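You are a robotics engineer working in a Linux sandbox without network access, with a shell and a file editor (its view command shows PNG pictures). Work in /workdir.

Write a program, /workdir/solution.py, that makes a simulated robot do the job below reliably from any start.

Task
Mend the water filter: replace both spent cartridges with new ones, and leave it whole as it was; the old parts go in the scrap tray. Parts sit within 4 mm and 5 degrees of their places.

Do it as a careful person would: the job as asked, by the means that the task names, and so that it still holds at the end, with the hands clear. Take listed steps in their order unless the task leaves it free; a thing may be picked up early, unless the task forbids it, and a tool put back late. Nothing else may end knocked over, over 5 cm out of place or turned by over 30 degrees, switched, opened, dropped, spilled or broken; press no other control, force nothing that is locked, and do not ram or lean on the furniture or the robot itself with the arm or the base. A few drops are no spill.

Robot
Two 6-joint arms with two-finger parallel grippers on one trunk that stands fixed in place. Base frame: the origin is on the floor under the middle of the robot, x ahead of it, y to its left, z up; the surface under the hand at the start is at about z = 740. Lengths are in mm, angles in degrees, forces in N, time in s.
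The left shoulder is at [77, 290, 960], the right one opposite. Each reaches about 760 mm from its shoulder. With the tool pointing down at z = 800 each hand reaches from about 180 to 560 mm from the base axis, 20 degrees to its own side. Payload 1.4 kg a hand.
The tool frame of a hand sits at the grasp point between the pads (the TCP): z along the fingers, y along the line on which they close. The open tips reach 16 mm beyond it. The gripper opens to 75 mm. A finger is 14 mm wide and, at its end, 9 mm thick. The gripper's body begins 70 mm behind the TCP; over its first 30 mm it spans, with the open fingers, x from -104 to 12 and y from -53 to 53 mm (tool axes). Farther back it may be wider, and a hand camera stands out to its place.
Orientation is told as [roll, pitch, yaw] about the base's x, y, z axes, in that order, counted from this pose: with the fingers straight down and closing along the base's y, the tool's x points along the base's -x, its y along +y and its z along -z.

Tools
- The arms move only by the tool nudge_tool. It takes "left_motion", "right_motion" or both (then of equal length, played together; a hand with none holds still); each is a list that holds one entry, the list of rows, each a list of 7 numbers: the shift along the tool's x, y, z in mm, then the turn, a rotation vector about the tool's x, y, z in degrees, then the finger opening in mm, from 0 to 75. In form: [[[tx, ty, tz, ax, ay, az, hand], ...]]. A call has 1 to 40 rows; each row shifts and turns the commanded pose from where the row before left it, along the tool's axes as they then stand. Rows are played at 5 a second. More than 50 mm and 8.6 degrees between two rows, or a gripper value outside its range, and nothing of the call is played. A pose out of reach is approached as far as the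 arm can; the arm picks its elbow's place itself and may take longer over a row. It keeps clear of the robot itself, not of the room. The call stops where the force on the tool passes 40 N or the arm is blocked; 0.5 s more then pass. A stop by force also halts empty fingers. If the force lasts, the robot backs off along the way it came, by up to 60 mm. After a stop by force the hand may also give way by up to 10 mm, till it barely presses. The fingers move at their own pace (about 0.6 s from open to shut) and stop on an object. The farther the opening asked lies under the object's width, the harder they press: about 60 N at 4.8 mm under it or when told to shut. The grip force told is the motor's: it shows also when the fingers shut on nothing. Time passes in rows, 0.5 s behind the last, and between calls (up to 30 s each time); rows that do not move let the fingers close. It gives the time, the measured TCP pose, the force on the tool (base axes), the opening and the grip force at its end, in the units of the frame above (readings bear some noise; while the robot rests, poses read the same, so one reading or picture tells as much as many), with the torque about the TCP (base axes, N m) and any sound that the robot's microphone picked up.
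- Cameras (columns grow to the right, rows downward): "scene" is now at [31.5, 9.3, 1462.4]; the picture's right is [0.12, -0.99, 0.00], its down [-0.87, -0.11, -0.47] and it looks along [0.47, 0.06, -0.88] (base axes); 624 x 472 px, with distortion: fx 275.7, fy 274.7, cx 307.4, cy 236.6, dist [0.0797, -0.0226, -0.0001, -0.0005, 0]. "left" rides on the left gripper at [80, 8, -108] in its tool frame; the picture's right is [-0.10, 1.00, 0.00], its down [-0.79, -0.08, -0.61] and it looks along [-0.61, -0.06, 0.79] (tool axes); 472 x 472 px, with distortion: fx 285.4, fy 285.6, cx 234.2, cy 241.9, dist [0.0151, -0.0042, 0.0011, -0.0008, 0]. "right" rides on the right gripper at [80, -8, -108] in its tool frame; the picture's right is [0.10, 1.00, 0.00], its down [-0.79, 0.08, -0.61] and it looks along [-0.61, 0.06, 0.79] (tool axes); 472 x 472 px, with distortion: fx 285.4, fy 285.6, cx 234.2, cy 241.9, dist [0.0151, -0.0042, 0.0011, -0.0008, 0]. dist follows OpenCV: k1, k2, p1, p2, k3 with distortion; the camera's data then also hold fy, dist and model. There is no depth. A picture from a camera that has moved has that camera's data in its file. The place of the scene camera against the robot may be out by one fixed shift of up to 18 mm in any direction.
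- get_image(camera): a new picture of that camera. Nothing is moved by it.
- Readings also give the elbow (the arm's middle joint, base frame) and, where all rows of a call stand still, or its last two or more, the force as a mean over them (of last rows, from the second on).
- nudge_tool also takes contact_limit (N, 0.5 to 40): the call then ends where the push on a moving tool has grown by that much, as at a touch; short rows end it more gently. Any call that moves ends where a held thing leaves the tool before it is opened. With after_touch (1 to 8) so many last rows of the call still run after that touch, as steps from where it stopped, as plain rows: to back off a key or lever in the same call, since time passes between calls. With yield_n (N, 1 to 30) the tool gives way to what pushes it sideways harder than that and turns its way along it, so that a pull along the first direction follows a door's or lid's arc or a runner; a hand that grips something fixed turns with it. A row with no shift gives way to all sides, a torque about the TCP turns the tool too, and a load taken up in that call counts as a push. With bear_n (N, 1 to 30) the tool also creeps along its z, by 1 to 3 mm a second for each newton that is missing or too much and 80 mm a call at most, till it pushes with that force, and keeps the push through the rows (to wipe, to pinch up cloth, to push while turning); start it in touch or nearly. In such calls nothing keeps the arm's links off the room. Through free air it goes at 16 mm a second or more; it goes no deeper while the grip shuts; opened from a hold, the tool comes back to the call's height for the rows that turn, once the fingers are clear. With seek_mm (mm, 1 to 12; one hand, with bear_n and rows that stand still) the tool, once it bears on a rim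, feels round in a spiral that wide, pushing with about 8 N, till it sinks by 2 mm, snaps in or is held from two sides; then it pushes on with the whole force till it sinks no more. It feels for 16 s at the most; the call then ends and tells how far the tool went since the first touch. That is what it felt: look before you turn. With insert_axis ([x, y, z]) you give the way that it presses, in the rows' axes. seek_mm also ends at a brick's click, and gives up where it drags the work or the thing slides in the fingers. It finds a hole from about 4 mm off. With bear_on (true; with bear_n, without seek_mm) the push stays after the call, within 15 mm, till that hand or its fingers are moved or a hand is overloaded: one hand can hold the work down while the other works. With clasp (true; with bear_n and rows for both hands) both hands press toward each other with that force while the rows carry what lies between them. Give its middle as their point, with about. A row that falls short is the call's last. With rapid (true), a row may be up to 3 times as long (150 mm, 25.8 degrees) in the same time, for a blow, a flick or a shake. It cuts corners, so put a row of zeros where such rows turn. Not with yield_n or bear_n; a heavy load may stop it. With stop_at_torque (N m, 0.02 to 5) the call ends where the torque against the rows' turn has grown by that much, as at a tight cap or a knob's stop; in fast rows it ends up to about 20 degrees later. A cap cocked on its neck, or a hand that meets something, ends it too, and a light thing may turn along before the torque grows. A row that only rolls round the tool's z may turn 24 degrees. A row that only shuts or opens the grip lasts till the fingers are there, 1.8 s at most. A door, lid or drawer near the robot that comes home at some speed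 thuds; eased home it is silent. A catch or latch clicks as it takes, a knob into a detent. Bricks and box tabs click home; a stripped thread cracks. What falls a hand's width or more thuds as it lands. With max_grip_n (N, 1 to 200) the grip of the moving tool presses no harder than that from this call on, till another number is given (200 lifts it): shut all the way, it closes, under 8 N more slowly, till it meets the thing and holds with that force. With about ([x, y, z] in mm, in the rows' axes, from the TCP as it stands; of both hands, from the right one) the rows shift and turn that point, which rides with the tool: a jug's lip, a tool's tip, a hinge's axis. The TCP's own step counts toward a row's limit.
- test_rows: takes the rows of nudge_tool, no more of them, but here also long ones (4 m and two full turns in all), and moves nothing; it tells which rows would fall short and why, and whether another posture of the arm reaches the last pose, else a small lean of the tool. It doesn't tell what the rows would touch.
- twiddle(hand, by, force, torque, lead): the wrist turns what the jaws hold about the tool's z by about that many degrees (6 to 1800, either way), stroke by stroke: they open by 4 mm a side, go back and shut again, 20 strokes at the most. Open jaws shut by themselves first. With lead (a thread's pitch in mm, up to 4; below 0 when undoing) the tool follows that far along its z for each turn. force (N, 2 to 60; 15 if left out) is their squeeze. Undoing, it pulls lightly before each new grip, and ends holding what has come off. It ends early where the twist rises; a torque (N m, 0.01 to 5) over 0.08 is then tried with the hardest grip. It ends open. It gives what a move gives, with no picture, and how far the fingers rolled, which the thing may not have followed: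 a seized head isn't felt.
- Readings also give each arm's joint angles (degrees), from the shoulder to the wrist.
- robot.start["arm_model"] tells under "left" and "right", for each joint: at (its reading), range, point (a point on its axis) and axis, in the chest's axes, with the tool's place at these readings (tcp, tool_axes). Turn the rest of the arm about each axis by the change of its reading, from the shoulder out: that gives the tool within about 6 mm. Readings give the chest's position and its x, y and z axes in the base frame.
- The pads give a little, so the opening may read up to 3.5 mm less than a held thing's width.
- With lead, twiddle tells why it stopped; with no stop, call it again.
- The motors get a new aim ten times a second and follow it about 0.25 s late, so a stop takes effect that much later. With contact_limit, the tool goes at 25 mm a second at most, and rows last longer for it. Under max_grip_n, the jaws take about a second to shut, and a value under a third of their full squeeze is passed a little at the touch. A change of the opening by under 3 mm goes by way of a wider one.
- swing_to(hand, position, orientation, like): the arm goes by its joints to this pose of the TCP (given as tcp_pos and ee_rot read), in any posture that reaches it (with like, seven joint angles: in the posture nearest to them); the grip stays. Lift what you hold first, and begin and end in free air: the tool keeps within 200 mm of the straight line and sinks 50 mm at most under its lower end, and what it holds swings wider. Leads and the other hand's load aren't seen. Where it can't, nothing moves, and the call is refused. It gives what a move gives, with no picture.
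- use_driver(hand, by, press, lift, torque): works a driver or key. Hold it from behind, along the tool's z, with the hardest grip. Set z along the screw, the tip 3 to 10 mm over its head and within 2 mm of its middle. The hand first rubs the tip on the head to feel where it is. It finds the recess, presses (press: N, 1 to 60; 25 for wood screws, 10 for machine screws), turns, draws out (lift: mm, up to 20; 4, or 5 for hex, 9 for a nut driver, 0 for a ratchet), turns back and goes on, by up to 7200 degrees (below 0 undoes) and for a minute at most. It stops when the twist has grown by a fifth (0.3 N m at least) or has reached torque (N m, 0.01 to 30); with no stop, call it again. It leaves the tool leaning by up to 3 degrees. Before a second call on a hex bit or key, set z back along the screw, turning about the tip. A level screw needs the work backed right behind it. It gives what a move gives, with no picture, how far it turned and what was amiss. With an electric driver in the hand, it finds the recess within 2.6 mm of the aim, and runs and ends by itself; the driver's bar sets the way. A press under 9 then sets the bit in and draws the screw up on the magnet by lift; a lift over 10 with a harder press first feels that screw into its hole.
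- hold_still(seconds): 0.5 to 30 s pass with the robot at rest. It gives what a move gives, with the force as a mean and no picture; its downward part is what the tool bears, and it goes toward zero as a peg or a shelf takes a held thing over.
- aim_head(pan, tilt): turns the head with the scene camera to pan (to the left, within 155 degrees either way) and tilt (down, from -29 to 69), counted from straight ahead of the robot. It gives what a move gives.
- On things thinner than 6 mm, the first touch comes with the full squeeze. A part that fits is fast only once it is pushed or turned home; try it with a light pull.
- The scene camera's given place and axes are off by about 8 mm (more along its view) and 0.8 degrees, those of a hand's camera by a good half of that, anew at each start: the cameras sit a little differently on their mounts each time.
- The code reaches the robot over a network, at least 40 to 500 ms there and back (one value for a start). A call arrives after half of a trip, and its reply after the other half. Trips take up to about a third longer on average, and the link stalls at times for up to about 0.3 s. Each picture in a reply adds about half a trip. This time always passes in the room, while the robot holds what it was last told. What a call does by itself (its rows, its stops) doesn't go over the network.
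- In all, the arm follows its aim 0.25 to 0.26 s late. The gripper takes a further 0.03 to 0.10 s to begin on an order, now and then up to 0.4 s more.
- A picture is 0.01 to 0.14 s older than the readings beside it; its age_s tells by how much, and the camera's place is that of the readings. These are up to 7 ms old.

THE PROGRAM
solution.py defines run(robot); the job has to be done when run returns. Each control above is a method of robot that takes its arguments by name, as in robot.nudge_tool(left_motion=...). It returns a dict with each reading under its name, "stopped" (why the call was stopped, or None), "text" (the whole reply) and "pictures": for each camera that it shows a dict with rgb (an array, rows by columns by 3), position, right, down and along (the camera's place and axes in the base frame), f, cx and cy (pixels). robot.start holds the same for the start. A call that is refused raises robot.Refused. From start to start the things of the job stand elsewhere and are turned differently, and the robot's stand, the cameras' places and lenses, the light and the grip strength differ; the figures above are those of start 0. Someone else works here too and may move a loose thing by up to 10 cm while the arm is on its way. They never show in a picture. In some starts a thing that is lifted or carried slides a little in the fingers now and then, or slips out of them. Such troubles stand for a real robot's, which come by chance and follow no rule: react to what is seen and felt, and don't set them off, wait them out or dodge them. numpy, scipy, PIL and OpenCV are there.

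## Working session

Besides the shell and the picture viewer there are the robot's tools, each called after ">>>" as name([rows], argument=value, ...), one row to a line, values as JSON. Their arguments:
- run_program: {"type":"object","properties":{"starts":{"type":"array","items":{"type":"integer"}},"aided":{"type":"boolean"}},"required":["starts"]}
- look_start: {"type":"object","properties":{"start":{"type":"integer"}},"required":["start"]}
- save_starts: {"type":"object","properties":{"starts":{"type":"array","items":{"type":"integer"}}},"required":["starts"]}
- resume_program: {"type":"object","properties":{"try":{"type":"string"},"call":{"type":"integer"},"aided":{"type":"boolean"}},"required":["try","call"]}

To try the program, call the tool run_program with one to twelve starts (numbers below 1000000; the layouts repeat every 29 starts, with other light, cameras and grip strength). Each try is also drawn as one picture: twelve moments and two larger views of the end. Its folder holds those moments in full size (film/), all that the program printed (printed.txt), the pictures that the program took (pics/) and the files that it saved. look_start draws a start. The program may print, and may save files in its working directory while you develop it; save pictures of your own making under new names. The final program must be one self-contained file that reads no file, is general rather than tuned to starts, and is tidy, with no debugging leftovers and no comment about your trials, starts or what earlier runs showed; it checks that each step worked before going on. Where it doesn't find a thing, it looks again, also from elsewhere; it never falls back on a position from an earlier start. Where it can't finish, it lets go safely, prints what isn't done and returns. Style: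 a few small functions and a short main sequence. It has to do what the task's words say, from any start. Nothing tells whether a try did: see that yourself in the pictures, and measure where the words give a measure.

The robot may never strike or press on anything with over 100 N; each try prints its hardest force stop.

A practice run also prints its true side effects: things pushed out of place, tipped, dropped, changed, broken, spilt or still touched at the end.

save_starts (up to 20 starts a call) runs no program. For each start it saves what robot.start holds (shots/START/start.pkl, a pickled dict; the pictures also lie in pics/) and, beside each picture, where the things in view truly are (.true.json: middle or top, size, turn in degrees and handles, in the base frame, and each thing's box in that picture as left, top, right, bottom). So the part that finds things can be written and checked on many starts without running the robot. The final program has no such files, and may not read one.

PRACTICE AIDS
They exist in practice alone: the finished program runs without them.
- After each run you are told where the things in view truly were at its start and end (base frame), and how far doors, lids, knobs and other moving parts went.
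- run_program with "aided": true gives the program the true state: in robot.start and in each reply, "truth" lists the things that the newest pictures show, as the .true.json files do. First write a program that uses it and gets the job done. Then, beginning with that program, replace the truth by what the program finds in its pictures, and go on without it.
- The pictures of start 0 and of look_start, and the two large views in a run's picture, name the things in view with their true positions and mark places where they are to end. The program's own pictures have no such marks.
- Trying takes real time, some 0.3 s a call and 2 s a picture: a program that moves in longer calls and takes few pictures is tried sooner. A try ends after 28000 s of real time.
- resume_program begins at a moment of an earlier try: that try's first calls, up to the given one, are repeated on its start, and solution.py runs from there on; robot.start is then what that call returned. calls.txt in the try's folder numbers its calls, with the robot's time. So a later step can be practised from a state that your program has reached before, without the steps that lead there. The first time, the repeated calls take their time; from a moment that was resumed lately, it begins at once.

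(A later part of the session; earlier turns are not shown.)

```bash
cd /workdir && cat src/p7.py src/p8.py
```

```text
# -------------------------------------------------------------------- arms

FRICTION = np.array([0.25, 1.0, 0.8, 0.8, 0.55, 0.55])
FINE = np.array([0.08, 0.1, 0.12, 0.2, 0.2, 0.3])
STIFFNESS = np.radians([80, 80, 80, 10, 10, 10])
REST = {side: tool_at((250, 420 * sign, 1040), 30 * sign, 10) for side, sign in SIDES.items()}


class Arm:
    """Moves a tool to true poses. Each joint's command leads its aim by what friction and load hold back."""

    def __init__(self, robot, world, side):
        self.robot, self.map, self.side = robot, world, side
        self.command, self.opening, self.heard = read_tool(robot.start, side), 75.0, ""
        self.lead = np.array([-FRICTION, FRICTION])

    def pose(self):
        return self.map.place(self.side)

    def held(self):
        return next(iter(self.map.load(self.side)), None)

    def send(self, aims):
        """Command these joint angles one after the other."""
        poses = [self.command]
        for q in aims:
            poses += between(poses[-1], chain(self.side, q)[0], 48, 8.4)
        for k in range(0, len(poses) - 1, 40):
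            part = poses[k:k + 41]
            rows = [[*to_six(inv(start) @ end).tolist(), self.opening] for start, end in zip(part, part[1:])]
            reply = self.robot.nudge_tool(**{self.side + "_motion": [rows]})
            self.map.note(reply)
            self.command, self.heard = part[-1], self.heard + reply.get("heard", "")
            if reply["stopped"] or "out of reach" in reply["text"]:
                self.command = read_tool(reply, self.side)
                raise Trouble(f"the {self.side} arm was stopped")

    def bearing_up(self, q, force):
        """The command that has the tool bear this many N upward at these joint angles."""
        return q + levers(self.side, q, (0, 0, 0))[:, 2] * force / STIFFNESS

    def follow(self, goals, fine=1.0):
        """Pass through these joint readings and come to rest at the last; gives which way each joint went."""
        q, ways, aims = self.map.joints[self.side], np.zeros(6), []
        weight = kind_of(self.held()).weight if self.held() else 0
        for goal in goals:
            going = np.abs(goal - q) > FINE * fine
            ways, q = np.where(going, np.sign(goal - q), ways), np.where(going, goal, q)
            rest = self.bearing_up(goal, weight) + self.lead.mean(0)
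            aims.append(rest + ways * np.ptp(self.lead, axis=0) / 2)
        self.send(aims + aims[-1:] * 2 + [rest])
        return ways

    def move(self, pose, step=20.0):
        """Go to a pose in a straight line."""
        self.follow([self.map.reading(self.side, point) for point in between(self.pose(), pose, step)])

    def settle(self, pose, within=1.5, point=(0, 0, 0)):
        """Correct until a point of the tool is that near to where the pose has it."""
        goal = self.map.reading(self.side, pose)
        for _ in range(7):
            miss = (apply(self.pose(), point) - apply(pose, point)) * (1, 1, 0.5)
            if max(norm(miss), norm(to_six(inv(pose) @ self.pose())[3:])) < within:
                return
            ways = self.follow([goal], within)
            short = np.clip(goal - self.map.joints[self.side], -0.6, 0.6)
            self.lead += short * np.where(ways == [[-1], [1]], 0.6, 0.3) * np.abs(ways)
            self.lead = np.clip(self.lead, FRICTION * [[-3.5], [-1.5]], FRICTION * [[1.5], [3.5]])

    def load(self):
        return [apply(self.map.pose(name), solid) for name in self.map.load(self.side) for solid in kind_of(name).bulk]

    def travel(self, pose):
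        """Go to a pose around whatever is in the way."""
        self.follow(Room(self.map, self.side).route(pose, self.map.width[self.side], self.load()))

    def rest(self):
        if norm(self.pose()[:3, 3] - REST[self.side][:3, 3]) > 40:
            self.travel(REST[self.side])

    def back_off(self):
        """Get out from between things: upward with a load, else backward."""
        room, pose = Room(self.map, self.side), self.pose()
        ways = [] if self.held() else [pose @ shift(z=-back) for back in (30, 60, 90)]
        ways = [pose] + [way for way in ways + [shift(z=up) @ pose for up in range(20, 170, 20)] if room.strain(way) < np.inf]
        way = max(ways, key=lambda way: min(room.gap(way, self.map.width[self.side], self.load()), 15))
        if way is not pose:
            self.move(way)

    def push(self, force):
        """Press down with this many N."""
        self.send([self.bearing_up(self.map.joints[self.side], -force)] * 4)

    def jaws(self, opening):
        self.opening = float(opening)
        self.send([angles(self.side, self.command)] * 4)


# ---------------------------------------------------------------- handling
# A grip is a tool pose counted from the thing; passing is the cost of handing it on from there.
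# A goal is a pose of the thing counted from its support; it comes down onto it from the height rise.

Grip = namedtuple("Grip", "cost pose width passing")
Goal = namedtuple("Goal", "cost support pose rise")
SPINS = np.array([turn(z=angle) for angle in range(0, 360, 15)])
STANDING = shift(z=100.5)


def grips(name):
    """The ways to hold a thing, and the turns about its axis that leave it the same."""
    if name == "hood":
        return [Grip(cost + abs(tilt - 25) / 30, tool_at((0, 0, 135), heading, tilt) @ shift(z=-7), width, np.inf)
                for heading, width, cost in ((90, 59, 0), (-90, 59, 0), (0, 13, 0.5), (180, 13, 0.5))
                for tilt in (10, 20, 30, 40, 50, 60)], SPINS[:1]
    high = [Grip(abs(tilt - 35) / 30, tool_at((0, 0, -9), 0, tilt) @ shift(x=2), 43, 12) for tilt in (15, 25, 35, 45, 55, 70)]
    low = [Grip(1.5, tool_at((0, 0, -50), 0, sign * tilt) @ shift(2, 0, -4), 43, 6)
           for tilt in (50, 65, 80, 95, 110, 125) for sign in (1, -1)]
    return high + low, SPINS


def opening_for(width):
    return min(width + 19, 75)


def delivery(room, grip, width, goals):
    """The cost of the best goal for a thing held with this grip, and its index."""
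    places = {support: room.map.place(support) for support in {goal.support for goal in goals}}
    paths = backed([places[goal.support] @ goal.pose @ grip for goal in goals], 0, 70, 0)
    paths[:, 2, 2, 3] += goals[0].rise
    return room.best([goal.cost for goal in goals], paths, opening_for(width) - 6)


class Job:
    """Finds things, picks them up and puts them down."""

    def __init__(self, robot):
        self.robot, self.map = robot, Map(robot.start)
        self.sight = Sight(robot, self.map)
        self.arms = {side: Arm(robot, self.map, side) for side in SIDES}
        self.whim, self.width, self.hints = 0.0, 0, []

    def room(self, side, without=None):
        return Room(self.map, side, without, REST[OTHER[side]])

    def face(self, side, point, aside=0):
        """Aim a hand's camera at a point; gives whether the arm could."""
        heading = bearing(point - shoulder(side)) + aside
        views = list(itertools.product((0, 12, 25, 40, 55), (170, 220, 280, 340), (-20, 0, 20)))
        poses = [tool_at(point, heading + swing, tilt) @ shift(z=-back) for tilt, back, swing in views]
        costs = np.abs(np.array(views) - (25, 0, 0)) @ (1 / 30, 1 / 100, 1 / 20)
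        index = self.room(side).best(costs, backed(poses, 0, -30), 75)[1]
        if index is not None:
            self.arms[OTHER[side]].rest()
            self.arms[side].travel(poses[index])
        return index is not None

    def nearest_free(self, point):
        return min(SIDES, key=lambda side: (bool(self.map.load(side)), norm(point - shoulder(side))))

    def outlooks(self, names):
        """Bring a camera to one viewpoint after the other, and name it."""
        points = [self.map.place(name)[:3, 3] for name in names if name in self.map.carrier] + self.hints
        for point in points:
            if self.face(self.nearest_free(point), point):
                yield self.nearest_free(point)
        for arm in self.arms.values():
            arm.rest()
        yield "scene"
        points += [np.array([x, y, TABLE + 40]) for y in (220, 20, -200, -450) for x in (360, 560)]
        for aside, point in itertools.product((0, 35, -35), points):
            if self.face(self.nearest_free(point), point, aside):
                yield self.nearest_free(point)

    def find(self, *names):
        """Look around until the map is sure of these things."""
        def missing():
            return [name for name in names if name not in self.map.carrier or name in self.sight.doubted]

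        outlooks = self.outlooks(missing())
        while missing():
            camera = next(outlooks, None)
            if not camera:
                raise Trouble("not found: " + ", ".join(missing()))
            self.sight.look(camera, missing())

    def home_in(self, arm, aim, stages, name):
        """Go through the poses aim(stage), looking after each one that a thing is where it was taken to be."""
        watched = self.map.carrier[name] if self.map.carrier.get(name) == "filter" else name
        for stage in stages:
            pose = aim(stage)
            arm.move(pose)
            arm.settle(pose, max(1.2, stage / 20))
            seen = self.sight.look(arm.side, [watched])
            if watched and watched not in seen and stage == stages[0]:
                self.sight.doubted.add(watched)
            miss = to_six(inv(pose) @ aim(stage))
            if watched in self.sight.doubted or norm(miss[:3]) > 10 + stage / 8 or norm(miss[3:]) > 10:
                raise Trouble(f"{watched} is not where it was")

    def grasp(self, arm, name, grip, spin):
        """Close a hand on a thing."""
        def aim(back):
            return self.map.place(name) @ spin @ grip.pose @ shift(z=-back)

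        arm.jaws(opening_for(grip.width))
        arm.travel(aim(80))
        self.home_in(arm, aim, (80, 35), name)
        arm.move(aim(0), 10)
        arm.settle(aim(0), 1.2)
        arm.jaws(0)
        if abs(self.map.width[arm.side] - grip.width) > 4:
            arm.jaws(opening_for(grip.width))
            self.sight.doubted.add(name)
            raise Trouble(f"the hand did not get hold of {name}")
        self.map.take(name, arm.side, grip.pose)
        self.width = grip.width

    def onward(self, side, name, goals):
        """What it costs a hand to bring a thing to its goals, for each grip."""
        room = self.room(side, name)
        return np.array([grip.cost + delivery(room, grip.pose, grip.width, goals)[0] for grip in grips(name)[0]])

    def pick(self, name, goals):
        """Take a thing with the hand and grip that suit both where it is and where it is to go."""
        self.find(name)
        rise = 135 if name == "hood" and self.map.carrier[name] else 55
        (holds, spins), options = grips(name), []
        onward = {side: self.onward(side, name, goals) for side in SIDES}
        for side in SIDES:
            room = self.room(side, name)
            for grip, direct in zip(holds, onward[side]):
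                paths = backed(self.map.place(name) @ spins @ grip.pose, 0, 40, 80, 0)
                paths[:, 3, 2, 3] += rise
                cost, index = room.best(CHANCE.random(len(spins)) * self.whim, paths, opening_for(grip.width))
                cost += min(direct, grip.passing + onward[OTHER[side]].min()) + CHANCE.random() * self.whim
                options.append((cost, side, grip, index))
        cost, side, grip, index = min(options, key=lambda option: option[0])
        if cost == np.inf:
            raise Trouble(f"no hand can take {name}")
        self.arms[OTHER[side]].rest()
        self.grasp(self.arms[side], name, grip, spins[index])
        self.lift(self.arms[side], rise)

    def lift(self, arm, rise):
        """Lift what a hand has just taken straight up; a cartridge in its socket needs a pull."""
        start = arm.pose()
        self.touch()
        for height in (25, rise):
            arm.move(shift(z=height) @ start, 8)
        if arm.pose()[2, 3] - start[2, 3] < rise - 20:
            raise Trouble(f"{arm.held()} does not come up")

    def meeting(self, giver, taker, name, goals):
        """The best pose for a giving hand, with the grip and spin for the taking one."""
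        (holds, spins), held = grips(name), self.map.pose(name)
        ours = [solid for pose in backed(np.eye(4), 0, 35) for solid in hand_bulk(pose, opening_for(43))]
        pairs = [(cost + crowding(gap(ours, hand_bulk(held @ spin @ grip.pose, opening_for(43)))), grip, spin)
                 for grip, cost in zip(holds, self.onward(taker, name, goals)) if cost < np.inf for spin in spins]
        pairs = [pair for pair in pairs if pair[0] < np.inf]
        poses = np.array([tool_at((x, y, z), heading * SIDES[giver], tilt) @ turn(z=roll)
                          for x, y, z, heading, tilt, roll in itertools.product(
                              (340, 420), (-80, 0, 80), (990, 1050), range(-90, 1, 30), range(10, 91, 20), range(-120, 121, 30))])
        paths = backed(poses[:, None] @ np.array([held @ spin @ grip.pose for _, grip, spin in pairs]).reshape(-1, 4, 4), 0, 40, 80)
        room, own = self.room(giver), backed(poses, 0, 80)
        costs = np.array([pair[0] for pair in pairs]) + CHANCE.random(paths.shape[:2]) * self.whim
        ranks = room.strain(own).max(1) + (costs + self.room(taker).strain(paths).max(2)).min(1, initial=np.inf)
        best = np.inf, None
        for k in np.argsort(ranks)[:80]:
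            if ranks[k] < best[0] - 0.5:
                first = room.best(0, own[k:k + 1], 75, self.arms[giver].load())[0]
                cost, index = Room(self.map, taker, name, poses[k]).best(costs[k] + first, paths[k], opening_for(43))
                best = (cost, (poses[k], *pairs[index][1:])) if cost < best[0] else best
        if best[0] == np.inf:
            raise Trouble(f"{name} cannot be passed to the other hand")
        return best[1]

    def hand_over(self, name, goals):
        """Pass a cartridge to the other hand, in the air over the table."""
        giver = self.arms[self.map.carrier[name]]
        taker = self.arms[OTHER[giver.side]]
        pose, grip, spin = self.meeting(giver.side, taker.side, name, goals)
        taker.rest()
        giver.travel(pose)
        self.sight.look(giver.side)
        self.grasp(taker, name, grip, spin)
        giver.jaws(opening_for(43))
        giver.move(giver.pose() @ shift(z=-80))

    def bring(self, name, goals, stages):
        """Bring a thing down over the best of its goals, through these heights; gives the arm and its aim by height."""
        if not goals:
            raise Trouble(f"there is no place for {name}")
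        if self.map.carrier.get(name) not in SIDES:
            self.pick(name, goals)
        for passes_left in (2, 1, 0):
            arm = self.arms[self.map.carrier[name]]
            self.sight.look(arm.side)
            index = delivery(self.room(arm.side), inv(self.map.pose(name)), self.width, goals)[1]
            if index is not None:
                goal = goals[index]
                break
            if not passes_left or name == "hood":
                raise Trouble(f"{name} cannot be brought to its place")
            self.hand_over(name, goals)

        def aim(height):
            return shift(z=height) @ self.map.place(goal.support) @ goal.pose @ inv(self.map.pose(name))

        self.arms[OTHER[arm.side]].rest()
        arm.travel(aim(goal.rise))
        self.home_in(arm, aim, (goal.rise, *stages), goal.support)
        return arm, aim

    def touch(self):
        """Allow for the filter or the tray being nudged by a thing in a hand."""
        for name in ("filter", "tray"):
            if gap(self.map.bulk([name]), self.map.bulk([part for side in SIDES for part in self.map.load(side)])) < 15:
                self.map.loosen(name, NUDGED)

    def release(self, arm):
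        """Open a hand, draw it back and look at what it let go of."""
        name = arm.held()
        self.touch()
        self.map.let_go(name)
        arm.jaws(opening_for(self.width) - 6)
        arm.move(arm.pose() @ shift(z=-70))
        if name not in self.sight.look(arm.side, [name]):
            self.sight.doubted.add(name)
        self.find(name)

    def set_down(self, name, goals):
        arm, aim = self.bring(name, goals, [15])
        arm.move(aim(-4), 5)
        if arm.pose()[2, 3] - aim(0)[2, 3] > 6:
            raise Trouble(f"something is under {name}")
        self.release(arm)

    def recover(self):
        """After a trouble: note what has slipped away and get the hands clear."""
        for arm in self.arms.values():
            if arm.opening == 0:
                arm.jaws(0)
            if arm.held() and abs(self.map.width[arm.side] - self.width) > 4:
                self.hints = [np.r_[self.map.place(arm.held())[:2, 3], TABLE + 30]]
                del self.map.carrier[arm.held()]
            if not arm.held() and arm.opening == 0:
                arm.jaws(opening_for(self.width))
            arm.back_off()
```

```bash
cd /workdir && cat src/p9.py dev.py tr.sh build.sh ed.py
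```

```text
# ----------------------------------------------------------------- the job

SEARCH = [(0, 0), (-3, 0), (3, 0), (0, -3), (0, 3), (-6, 0), (6, 0)]


def survey(job):
    """Find everything, and let each hand learn its errors by looking at the filter."""
    checked = {side: job.sight.check_camera(side) for side in SIDES}
    for arm in job.arms.values():
        arm.rest()
    job.sight.look("scene", ["tray", "filter", "leaflet", "holder"] + FRESH)
    job.find("filter")
    for side, aside in itertools.product(SIDES, (-25, 25)):
        if job.face(side, apply(job.map.place("filter"), (0, 0, 60)), aside):
            checked[side] = checked[side] or job.sight.check_camera(side)
            job.sight.look(side, ["filter", "leaflet", "holder", "tray"] + FRESH)
    job.arms["right"].rest()
    job.sight.look("right", ["tray"])
    job.find("tray", "leaflet", *FRESH)


def free_spots(job, name):
    """Goals on the bare table, well away from everything else."""
    others = job.map.bulk([other for other in job.map.carrier if other != name])
    stances = [turn(z=angle) for angle in range(-150, -29, 30)] if name == "hood" else [STANDING @ spin for spin in SPINS[::2]]
    goals = []
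    for point in GRID[np.all(GRID[:, :2] % 40 == 0, axis=1)]:
        if job.sight.bare[norm(GRID - point, axis=1) < 95].mean() > 0.95:
            room = gap([lathe((75, 0), (75, 140), count=12) + point], others)
            cost = 100 / max(room, 1) + norm(point - job.map.place("filter")[:3, 3]) / 400
            goals += [Goal(cost, None, shift(*point) @ stance, 55) for stance in stances if room > 20]
    return sorted(goals, key=lambda goal: goal.cost)[:120]


def tray_spots(job, name):
    """Goals in the tray: a cartridge rests on its low edge and leans so that it lies down in a free lane, or it stands."""
    others = [apply(inv(job.map.place("tray")), solid) for solid in job.map.bulk(set(job.map.carrier) - {name})]

    def room(pose):
        return gap([apply(pose, solid) for solid in kind_of(name).bulk], others)

    goals = []
    for angle, back, lane in ((90, 35, 38), (-90, 35, 38), (0, 27, 50), (180, 27, 50)):
        for side, slant in itertools.product((-1, 0, 1), (50, 62, 75)):
            foot = turn(z=angle) @ shift(-back, side * lane, 4.5)
            pose, lying = (foot @ turn(y=tip) @ shift(-21.6, 0, 84) for tip in (slant, 90))
            squeeze = max(0, 2 - room(pose), -room(lying))
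            cost = (75 - slant) / 40 + 2 * (side == 0) + 0.5 * (back < 30) + squeeze / 3
            goals += [Goal(cost, "tray", pose @ spin, 55) for spin in SPINS[::12] if squeeze < 9]
    spots = [shift(x, y, 4.5) @ STANDING for x in (-37, 0, 37) for y in (-52, 0, 52)]
    return goals + [Goal(5, "tray", spot @ spin, 55) for spot in spots if room(spot) > 3 for spin in SPINS[::2]]


def offset(job, name, seat):
    """How far a part is from a seat on the filter: in mm and in degrees."""
    miss = inv(job.map.place("filter") @ seat) @ job.map.place(name)
    spun = abs((bearing(miss[:3, 0]) + 90) % 180 - 90) if name == "hood" else 0
    return norm(miss[:3, 3]), max(lean(miss), spun)


def mount(job, name, seats):
    """Note that a part now sits on the filter, if the pictures bear that out."""
    seat = min(seats, key=lambda seat: offset(job, name, seat))
    distance, angle = offset(job, name, seat)
    if distance > 4 or angle > 4:
        raise Trouble(f"{name} does not sit right")
    job.map.set(name, np.zeros(6), job.map.place("filter") @ seat, "filter")


def take_off_hood(job):
    job.set_down("hood", free_spots(job, "hood"))


def scrap(job, name):
    def in_tray():
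        x, y, z = apply(inv(job.map.place("tray")) @ job.map.place(name), (0, 0, -46))
        return not job.map.carrier[name] and abs(x) < 55 and abs(y) < 70 and z < 65

    job.find("tray", name)
    if not in_tray():
        job.set_down(name, tray_spots(job, name))
    if not in_tray():
        raise Trouble(f"{name} is not in the tray")


def press_home(arm, aim):
    """Lower a cartridge into its socket and press ever harder; gives whether it clicked."""
    arm.heard = ""
    arm.move(aim(8), 4)
    for force in (5, 9, 13, 17, 21, 25):
        arm.push(force)
        height = arm.pose()[2, 3] - aim(0)[2, 3]
        if "snap" in arm.heard or force > 5 and height > 9.5:
            break
    arm.push(0)
    return "snap" in arm.heard or height < 1


def lower_home(arm, aim):
    """Lower the hood over the plinth; gives whether it went all the way down."""
    arm.move(aim(-6), 4)
    return arm.pose()[2, 3] - aim(0)[2, 3] < 5


def seat(job, name, seats, goals, stages, lower):
    """Bring a part onto the filter; where it lands beside its seat, try a little aside."""
    arm, aim = job.bring(name, goals, stages)
    foot = apply(job.map.pose(name), (0, 0, kind_of(name).bulk[-1][:, 2].min()))
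    for along, across in SEARCH:
        aside = shift(*apply(turn(z=bearing(arm.pose()[:3, 2])), (along, across, 0)))
        arm.move(aside @ aim(stages[-1]))
        arm.settle(aside @ aim(stages[-1]), 0.8, foot)
        if lower(arm, lambda height: aside @ aim(height)):
            job.release(arm)
            return mount(job, name, seats)
        job.touch()
        arm.move(aside @ aim(stages[-1] + 8))
        job.sight.look(arm.side)
    raise Trouble(f"{name} does not go into its place")


def install(job, name):
    job.find("filter")
    empty = [socket for socket in SOCKETS if all(offset(job, part, socket)[0] > 10 for part in job.map.load("filter"))]
    goals = [Goal(rank, "filter", socket @ spin, 55) for rank, socket in enumerate(empty) for spin in SPINS]
    seat(job, name, empty, goals, [35, 22], press_home)


def put_on_hood(job):
    job.find("filter")
    seat(job, "hood", [HOOD_SEAT], [Goal(0, "filter", HOOD_SEAT, 135)], [100, 50, 20], lower_home)


def persist(job, step, *names, tries=5):
    """Do a step, and again after a trouble; gives whether it worked."""
    for count in range(tries):
        job.whim = 0.6 * count
        try:
            if count:
                job.recover()
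            step(job, *names)
            return True
        except (Trouble, job.robot.Refused) as trouble:
            print(f"{step.__name__} {' '.join(names)}: {trouble}")
    return False


def let_go(job):
    """Set down whatever is still in a hand, and take the hands clear."""
    job.recover()
    for arm in job.arms.values():
        if arm.held():
            job.set_down(arm.held(), free_spots(job, arm.held()))
    for arm in job.arms.values():
        arm.rest()


def run(robot):
    job = Job(robot)
    steps = [(survey,), (take_off_hood,)] + [(scrap, name) for name in SPENT] + [(install, name) for name in FRESH]
    steps += [(put_on_hood,)] + [(scrap, name) for name in SPENT]
    while steps and persist(job, *steps[0]):
        steps.pop(0)
    persist(job, let_go)
    for step, *names in steps:
        print("Not done:", step.__name__, *names)
"""development wrapper: logs calls, traces steps, saves overlays"""
from off import *
import os,traceback
def pack(r):
    r=dict(r)
    if r.get('pictures'): r['pictures']={c:{**p,'rgb':cv2.imencode('.png',p['rgb'])[1]} for c,p in r['pictures'].items()}
    return r
def unpack(r):
    r=dict(r)
    if r.get('pictures'): r['pictures']={c:{**p,'rgb':cv2.imdecode(p['rgb'],1)} for c,p in r['pictures'].items()}
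    return r
class Rec:
    def __init__(s,robot): s.r=robot;s.start=robot.start;s.Refused=robot.Refused;s.log=[('start',{},pack(robot.start))];s.last=robot.start;s.truth=None
    def __getattr__(s,n):
        def f(**k):
            if len(s.log)>G.limit: raise RuntimeError('call limit')
            try: r=getattr(s.r,n)(**k)
            except s.Refused as e: say('!! REFUSED',e);s.log.append((n,k,{'refused':str(e)}));raise
            s.log.append((n,k,pack(r)))
            if n!='get_image':
                s.last=r
                if r['stopped'] or r.get('heard') or 'reach' in r['text'] or 'short' in r['text']: say('!!',r['stopped'],r.get('heard'),r['text'][:300].split('time_s')[0].replace('\n',' ') if not r.get('heard') or r['stopped'] else '')
            if 'truth' in r: s.truth=r['truth']
            return r
        return f
    def save(s): pickle.dump(s.log,open('log.pkl','wb'));pickle.dump(G.states,open('states.pkl','wb'))
class G: states={};limit=330;rob=None;out=None;depth=0;ov=True;job=None
def say(*a):
    print('%3d %4.0f %s'%(len(G.rob.log)-1,G.rob.last['time_s'],' '*G.depth),*a,file=G.out,flush=True)
def ps(p): return '(%.0f,%.0f,%.0f t%.0f h%.0f)'%(*p[:3,3],180-lean(p),bearing(p[:3,2]))
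def wrap(owner,name,before=None,after=None):
    f=getattr(owner,name)
    def g(*a,**k):
        if before: say(name,before(*a,**k))
        G.depth+=bool(before)
        try: r=f(*a,**k)
        except Trouble as t:
            if before and not getattr(t,'said',0): say('TROUBLE',t);t.said=1
            raise
        finally: G.depth-=bool(before)
        if after: say('='+name,after(r,*a,**k))
        return r
    g.__name__=name;setattr(owner,name,g)
def force(a): return 'F%s w%.1f'%(np.round(G.rob.last[a.side+'_wrist_force']).astype(int),a.map.width[a.side])
def miss(a,p): return '%s miss %s %s'%(a.side[0],a.pose()[:3,3]-p[:3,3],to_six(inv(p)@a.pose())[3:])+' '+force(a)
def looked(r,s,camera,wanted=()):
    m=s.map;n=len(G.rob.log)-1
    if G.ov: cv2.imwrite('ov/%03d.jpg'%n,overlay(s,1),[1,88])
    d=[]
    for k in m.carrier:
        if k in r and m.carrier[k]!='filter':
            P=m.place(k);e=P[:3,3]-G.before[k][:3,3] if k in G.before else None
            d.append(k[:2]+k[-1]+('NEW(%.0f,%.0f,%.0f l%.0f)'%(*P[:3,3],lean(P)) if e is None else '(%.0f,%.0f,%.0f|%.0f)'%(*e,norm(to_six(inv(P)@G.before[k])[3:5])) if norm(e)>1.5 else '')+('[in hand %s l%.0f]'%(inv(m.pose(k))[:3,3],lean(P)) if m.carrier[k] else ''))
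    t=''
    if G.rob.truth:
        E=errors(m,G.rob.truth);c=E['filter'][0]*(1,1,0) if 'filter' in E else 0
        t=' ERR '+fmt({k:(e-c,a) for k,(e,a) in E.items() if k in r and (norm(e-c)>4 or abs(a)>2.5)})
    return camera+' '+' '.join(d)+(' DOUBT %s'%s.doubted if s.doubted else '')+t
def install():
    f=Sight.look
    def look(s,camera,wanted=()):
        G.states[len(G.rob.log)]=pickle.dumps((s.map,s.doubted,camera,list(wanted)))
        G.before={k:s.map.place(k) for k in s.map.carrier};return f(s,camera,wanted)
    Sight.look=look
    wrap(Sight,'look',None,looked);wrap(Sight,'check_camera',None,lambda r,s,side:'%s %s %s'%(side,r,s.map.mean[s.map.slot[side+' camera']]))
    for n in 'survey take_off_hood scrap install put_on_hood let_go'.split(): wrap(lib,n,lambda job,*a:(setattr(G,'job',job),' '.join(a))[1])
    wrap(lib,'mount',lambda job,name,seats:'%s %s'%(name,[np.round(offset(job,name,s),1) for s in seats]))
    for n in 'pick hand_over'.split(): wrap(Job,n,lambda s,name,*a:name)
    wrap(Job,'grasp',lambda s,arm,name,grip,spin:'%s %s %s grip %s'%(arm.side,name,ps(s.map.place(name)@spin@grip.pose),ps(grip.pose)))
    wrap(Job,'release',lambda s,arm:'%s at %s lean %.0f'%(arm.held(),s.map.place(arm.held())[:3,3],lean(s.map.place(arm.held()))))
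    wrap(Job,'recover',lambda s:'')
    wrap(Arm,'travel',None,lambda r,a,p:ps(p)+' '+miss(a,p));wrap(Arm,'move',None,lambda r,a,p,*k,**kk:ps(p)+' '+miss(a,p))
    wrap(Arm,'settle',None,lambda r,a,p,*k,**kk:miss(a,p));wrap(Arm,'jaws',None,lambda r,a,o:'%s %s'%(o,force(a)))
    wrap(Arm,'push',None,lambda r,a,f,*k:'%s z%.1f %s'%(f,a.pose()[2,3],force(a)))
install()
def main(robot,out=None,ov=True):
    G.rob=Rec(robot);G.out=out or open('trace.txt','w');G.ov=ov;os.makedirs('ov',exist_ok=True);t=time.process_time()
    try: lib.run(G.rob)
    except Exception: traceback.print_exc(file=G.out);traceback.print_exc(limit=-3)
    finally:
        if not out: G.rob.save()
        print('calls',len(G.rob.log),'t',G.rob.last['time_s'],'cpu %.0f'%(time.process_time()-t))
class Replay:
    class Refused(Exception): pass
    class End(BaseException): pass
    def __init__(s,run,stop=None):
        s.L=pickle.load(open(f'/workdir/runs/{run}/log.pkl','rb'))[:stop and stop+1];s.start=unpack(s.L[0][2]);s.k=0
    def __getattr__(s,n):
        def f(**k):
            s.k+=1
            if s.k>=len(s.L): raise s.End()
            m,kk,r=s.L[s.k]
            if m!=n or set(kk)!=set(k) or n=='get_image' and kk!=k: print('DIVERGED at',s.k,n,m);raise s.End()
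            if 'refused' in r: raise s.Refused(r['refused'])
            return unpack(r)
        return f
def replay(run,stop=None,quiet=True):
    os.chdir('/tmp')
    try: main(Replay(run,stop),open('/tmp/trace.txt','w') if quiet else sys.stdout,False)
    except Replay.End: pass
    os.chdir('/workdir');return G.job

def state(run,call):
    """a Sight as it was before the look at this call"""
    L=pickle.load(open(f'/workdir/runs/{run}/log.pkl','rb'));m,d,c,w=pickle.loads(pickle.load(open(f'/workdir/runs/{run}/states.pkl','rb'))[call])
    S=Sight(Fake(unpack(L[call][2])),m);S.doubted=d
    class R: log=[0]*(call+1);last={'time_s':0};truth=L[call][2].get('truth')
    G.rob=R;G.out=sys.stdout;G.ov=False
    return S,c,w
# tr.sh run from to : trace lines by call number
awk -v a=$2 -v b=$3 '$1>=a && $1<=b' runs/$1/trace.txt | sed -E 's/ +/ /g; s/\[ /[/g' | cut -c1-${4:-190}
cat src/p[0-9]*.py > lib.py
def sub(f,a,b,n=1):
    f='/workdir/src/'+f+'.py' if '.' not in f else f
    s=open(f).read();assert s.count(a)>=1,('missing',a);assert n==0 or s.count(a)==n,('count',s.count(a),a);open(f,'w').write(s.replace(a,b))
def cut(f,a,b,new):
    f='/workdir/src/'+f+'.py' if '.' not in f else f
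    s=open(f).read();i=s.index(a);j=s.index(b,i+1) if b else len(s);open(f,'w').write(s[:i]+new+s[j:])
```

>>> run_program(starts=[9,0,22], aided=true)

```text
start 9: the program ran to its end; ended at 407 s after 211 calls; force stops 0; side effects: none; picture: runs/017_start9/film.png
truly, at the start (base frame, mm): water filter middle [447.0, -35.0, 828.0], turned -87.0 degrees; filter hood middle [450.0, -14.0, 839.0], turned -87.0 degrees; fresh cartridge middle [385.0, 252.0, 794.0], turned 60.0 degrees; fresh cartridge middle [382.0, 172.0, 794.0], turned 141.0 degrees; spent cartridge middle [448.0, 23.0, 825.0], turned -87.0 degrees; spent cartridge middle [452.0, -51.0, 825.0], turned -87.0 degrees; filter scrap top [435.0, -240.0, 744.0], turned -90.0 degrees; scrap tray middle [435.0, -240.0, 755.0], turned -90.0 degrees; cartridge holder middle [470.0, 200.0, 751.0], turned -90.0 degrees; filter leaflet middle [649.0, 31.0, 873.0], turned -88.0 degrees
truly, at the end (base frame, mm): water filter middle [447.0, -35.0, 828.0], turned -87.0 degrees; filter hood middle [449.0, -15.0, 839.0], turned -87.0 degrees; fresh cartridge middle [452.0, -51.0, 825.0], turned 19.0 degrees; fresh cartridge middle [449.0, 22.0, 825.0], turned 130.0 degrees; spent cartridge middle [485.0, -239.0, 766.0], turned 180.0 degrees; spent cartridge middle [393.0, -227.0, 766.0], turned 1.0 degrees; filter scrap top [435.0, -240.0, 744.0], turned -90.0 degrees; scrap tray middle [435.0, -240.0, 755.0], turned -90.0 degrees; cartridge holder middle [470.0, 200.0, 751.0], turned -90.0 degrees
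calls 212 t 406.5 cpu 81

start 0: the program ran to its end; ended at 606 s after 328 calls; force stops 0; side effects: filter fresh is still touched; picture: runs/017_start0/film.png
truly, at the start (base frame, mm): water filter middle [383.0, -38.0, 828.0], turned -104.0 degrees; filter hood middle [393.0, -18.0, 839.0], turned -104.0 degrees; fresh cartridge middle [320.0, 189.0, 794.0], turned -78.0 degrees; fresh cartridge middle [357.0, 278.0, 762.0], turned 52.0 degrees; spent cartridge middle [401.0, 18.0, 825.0], turned -104.0 degrees; spent cartridge middle [384.0, -54.0, 825.0], turned -104.0 degrees; filter scrap top [385.0, -240.0, 744.0], turned -90.0 degrees; cartridge holder middle [438.0, 179.0, 751.0], turned -87.0 degrees; scrap tray middle [385.0, -240.0, 755.0], turned -90.0 degrees; filter leaflet middle [602.0, -39.0, 873.0], turned -94.0 degrees
truly, at the end (base frame, mm): water filter middle [382.0, -38.0, 828.0], turned -103.0 degrees; filter hood middle [397.0, -559.0, 809.0], turned -119.0 degrees; fresh cartridge middle [383.0, -55.0, 825.0], turned -80.0 degrees; fresh cartridge middle [405.0, 14.0, 874.0], turned -141.0 degrees; spent cartridge middle [334.0, -224.0, 766.0], turned 180.0 degrees; spent cartridge middle [431.0, -224.0, 766.0], turned 180.0 degrees; filter scrap top [385.0, -236.0, 744.0], turned -90.0 degrees; filter leaflet middle [602.0, -39.0, 873.0], turned -94.0 degrees; cartridge holder middle [438.0, 179.0, 751.0], turned -87.0 degrees; scrap tray middle [385.0, -236.0, 755.0], turned -90.0 degrees
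scrap spent 1: tray is not where it was
install fresh 2: fresh 2 does not sit right
install fresh 2: the left arm was stopped
install fresh 2: the left arm was stopped
install fresh 2: the left arm was stopped
install fresh 2: the left arm was stopped
let_go : fresh 2 cannot be passed to the other hand
let_go : fresh 2 cannot be passed to the other hand
let_go : fresh 2 cannot be passed to the other hand
let_go : fresh 2 cannot be passed to the other hand
let_go : fresh 2 cannot be passed to the other hand
Not done: install fresh 2
Not done: put_on_hood
Not done: scrap spent 1
Not done: scrap spent 2
calls 329 t 604.8 cpu 123

start 22: the program ran to its end; ended at 553 s after 303 calls; force stops 0; side effects: none; picture: runs/017_start22/film.png
truly, at the start (base frame, mm): water filter middle [505.0, 62.0, 828.0], turned -88.0 degrees; filter hood middle [509.0, 84.0, 839.0], turned -88.0 degrees; fresh cartridge middle [605.0, 329.0, 782.0], turned 56.0 degrees; fresh cartridge middle [437.0, 240.0, 794.0], turned 48.0 degrees; spent cartridge middle [507.0, 121.0, 825.0], turned -88.0 degrees; spent cartridge middle [510.0, 47.0, 825.0], turned -88.0 degrees; filter scrap top [485.0, -140.0, 744.0], turned -90.0 degrees; scrap tray middle [485.0, -140.0, 755.0], turned -90.0 degrees; cartridge holder middle [520.0, 300.0, 751.0], turned -90.0 degrees
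truly, at the end (base frame, mm): water filter middle [488.0, 63.0, 828.0], turned -78.0 degrees; filter hood middle [530.0, -520.0, 809.0], turned -120.0 degrees; fresh cartridge middle [330.0, -362.0, 794.0], turned -16.0 degrees; fresh cartridge middle [497.0, 49.0, 825.0], turned 15.0 degrees; spent cartridge middle [481.0, -109.0, 766.0], turned -90.0 degrees; spent cartridge middle [465.0, -156.0, 766.0], turned -89.0 degrees; filter scrap top [485.0, -140.0, 744.0], turned -90.0 degrees; cartridge holder middle [520.0, 300.0, 751.0], turned -90.0 degrees
install fresh 2: the left arm was stopped
install fresh 2: the left arm was stopped
install fresh 2: filter is not where it was
install fresh 2: the left arm was stopped
install fresh 2: the left arm was stopped
let_go : something is under fresh 2
Not done: install fresh 2
Not done: put_on_hood
Not done: scrap spent 1
Not done: scrap spent 2
calls 304 t 552.5 cpu 99
```

View /workdir/runs/017_start9/film.png

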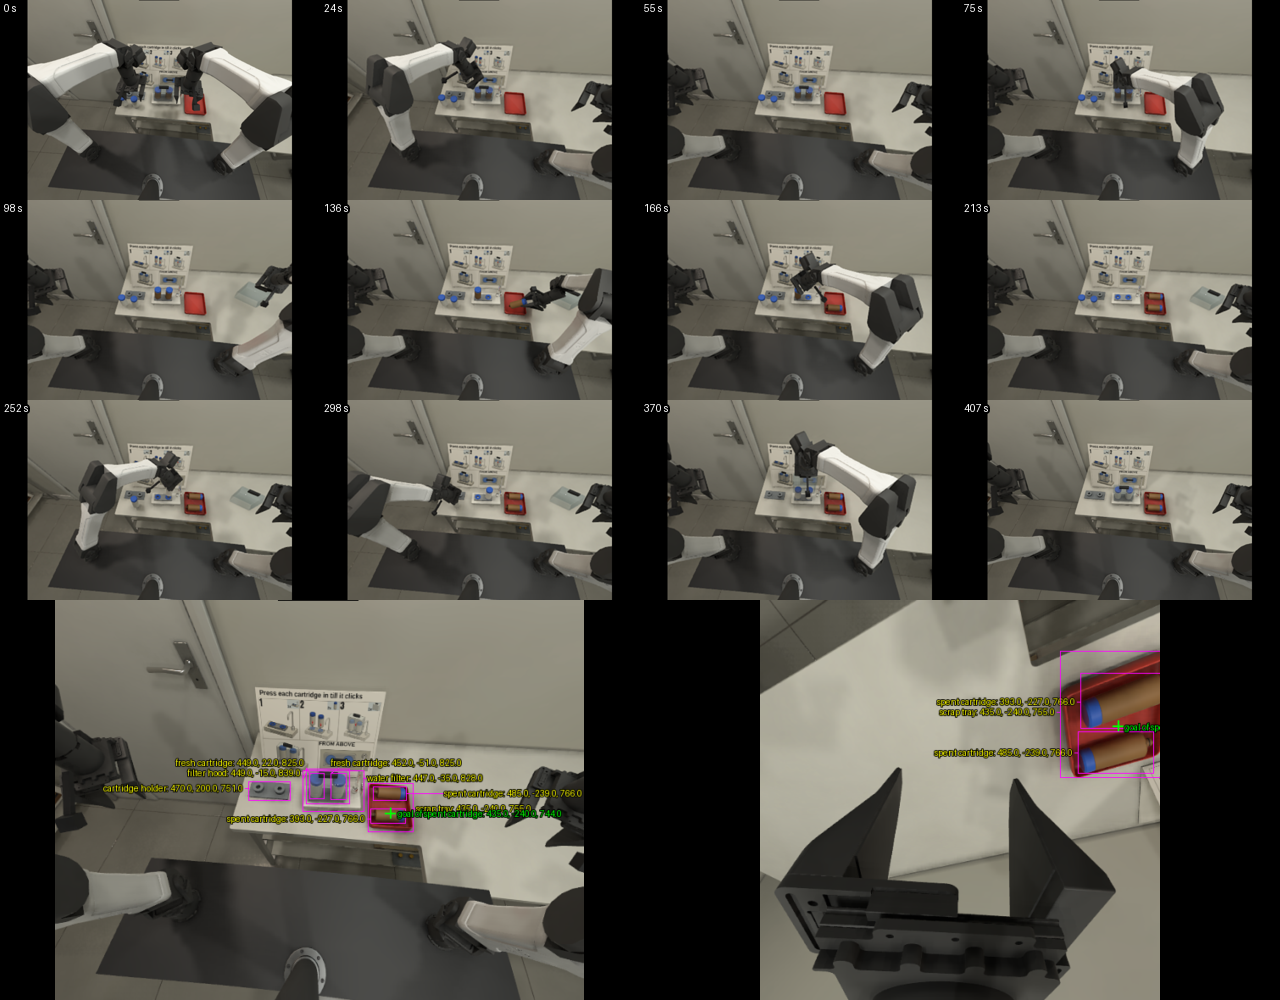

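```bash
cd /workdir && grep -n "TROUBLE\|!!\|install\|mount" runs/017_start0/trace.txt | sed -E 's/ +/ /g' | cut -c1-260 | head -60
```

```text
61: 52 127 !! None pop 
69: 58 142 TROUBLE tray is not where it was
104: 90 212 !! None pop 
120:103 237 install fresh 1
154:136 298 !! None snap 
161:140 304 mount fresh 1 [array([2.2, 1. ]), array([76., 1.])]
162:140 304 install fresh 2
214:198 405 !! None snap 
221:202 410 mount fresh 2 [array([4.1, 0.4])]
222:202 410 TROUBLE fresh 2 does not sit right
224:202 410 install fresh 2
239:217 441 !! None pop 
258:240 474 !! stopped in row 4 (left hand): the arm was blocked; the commanded pose is now the measured one None 
259:240 474 TROUBLE the left arm was stopped
263:242 477 install fresh 2
280:267 512 !! stopped in row 4 (left hand): the arm was blocked; the commanded pose is now the measured one None 
281:267 512 TROUBLE the left arm was stopped
285:269 515 install fresh 2
302:289 544 !! stopped in row 4 (left hand): the arm was blocked; the commanded pose is now the measured one None 
303:289 544 TROUBLE the left arm was stopped
307:291 548 install fresh 2
325:313 579 !! stopped in row 4 (left hand): the arm was blocked; the commanded pose is now the measured one snap 
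326:313 579 TROUBLE the left arm was stopped
330:315 582 !! None pop 
334:316 582 TROUBLE fresh 2 cannot be passed to the other hand
342:319 588 TROUBLE fresh 2 cannot be passed to the other hand
350:322 594 TROUBLE fresh 2 cannot be passed to the other hand
358:325 600 TROUBLE fresh 2 cannot be passed to the other hand
366:328 605 TROUBLE fresh 2 cannot be passed to the other hand
```

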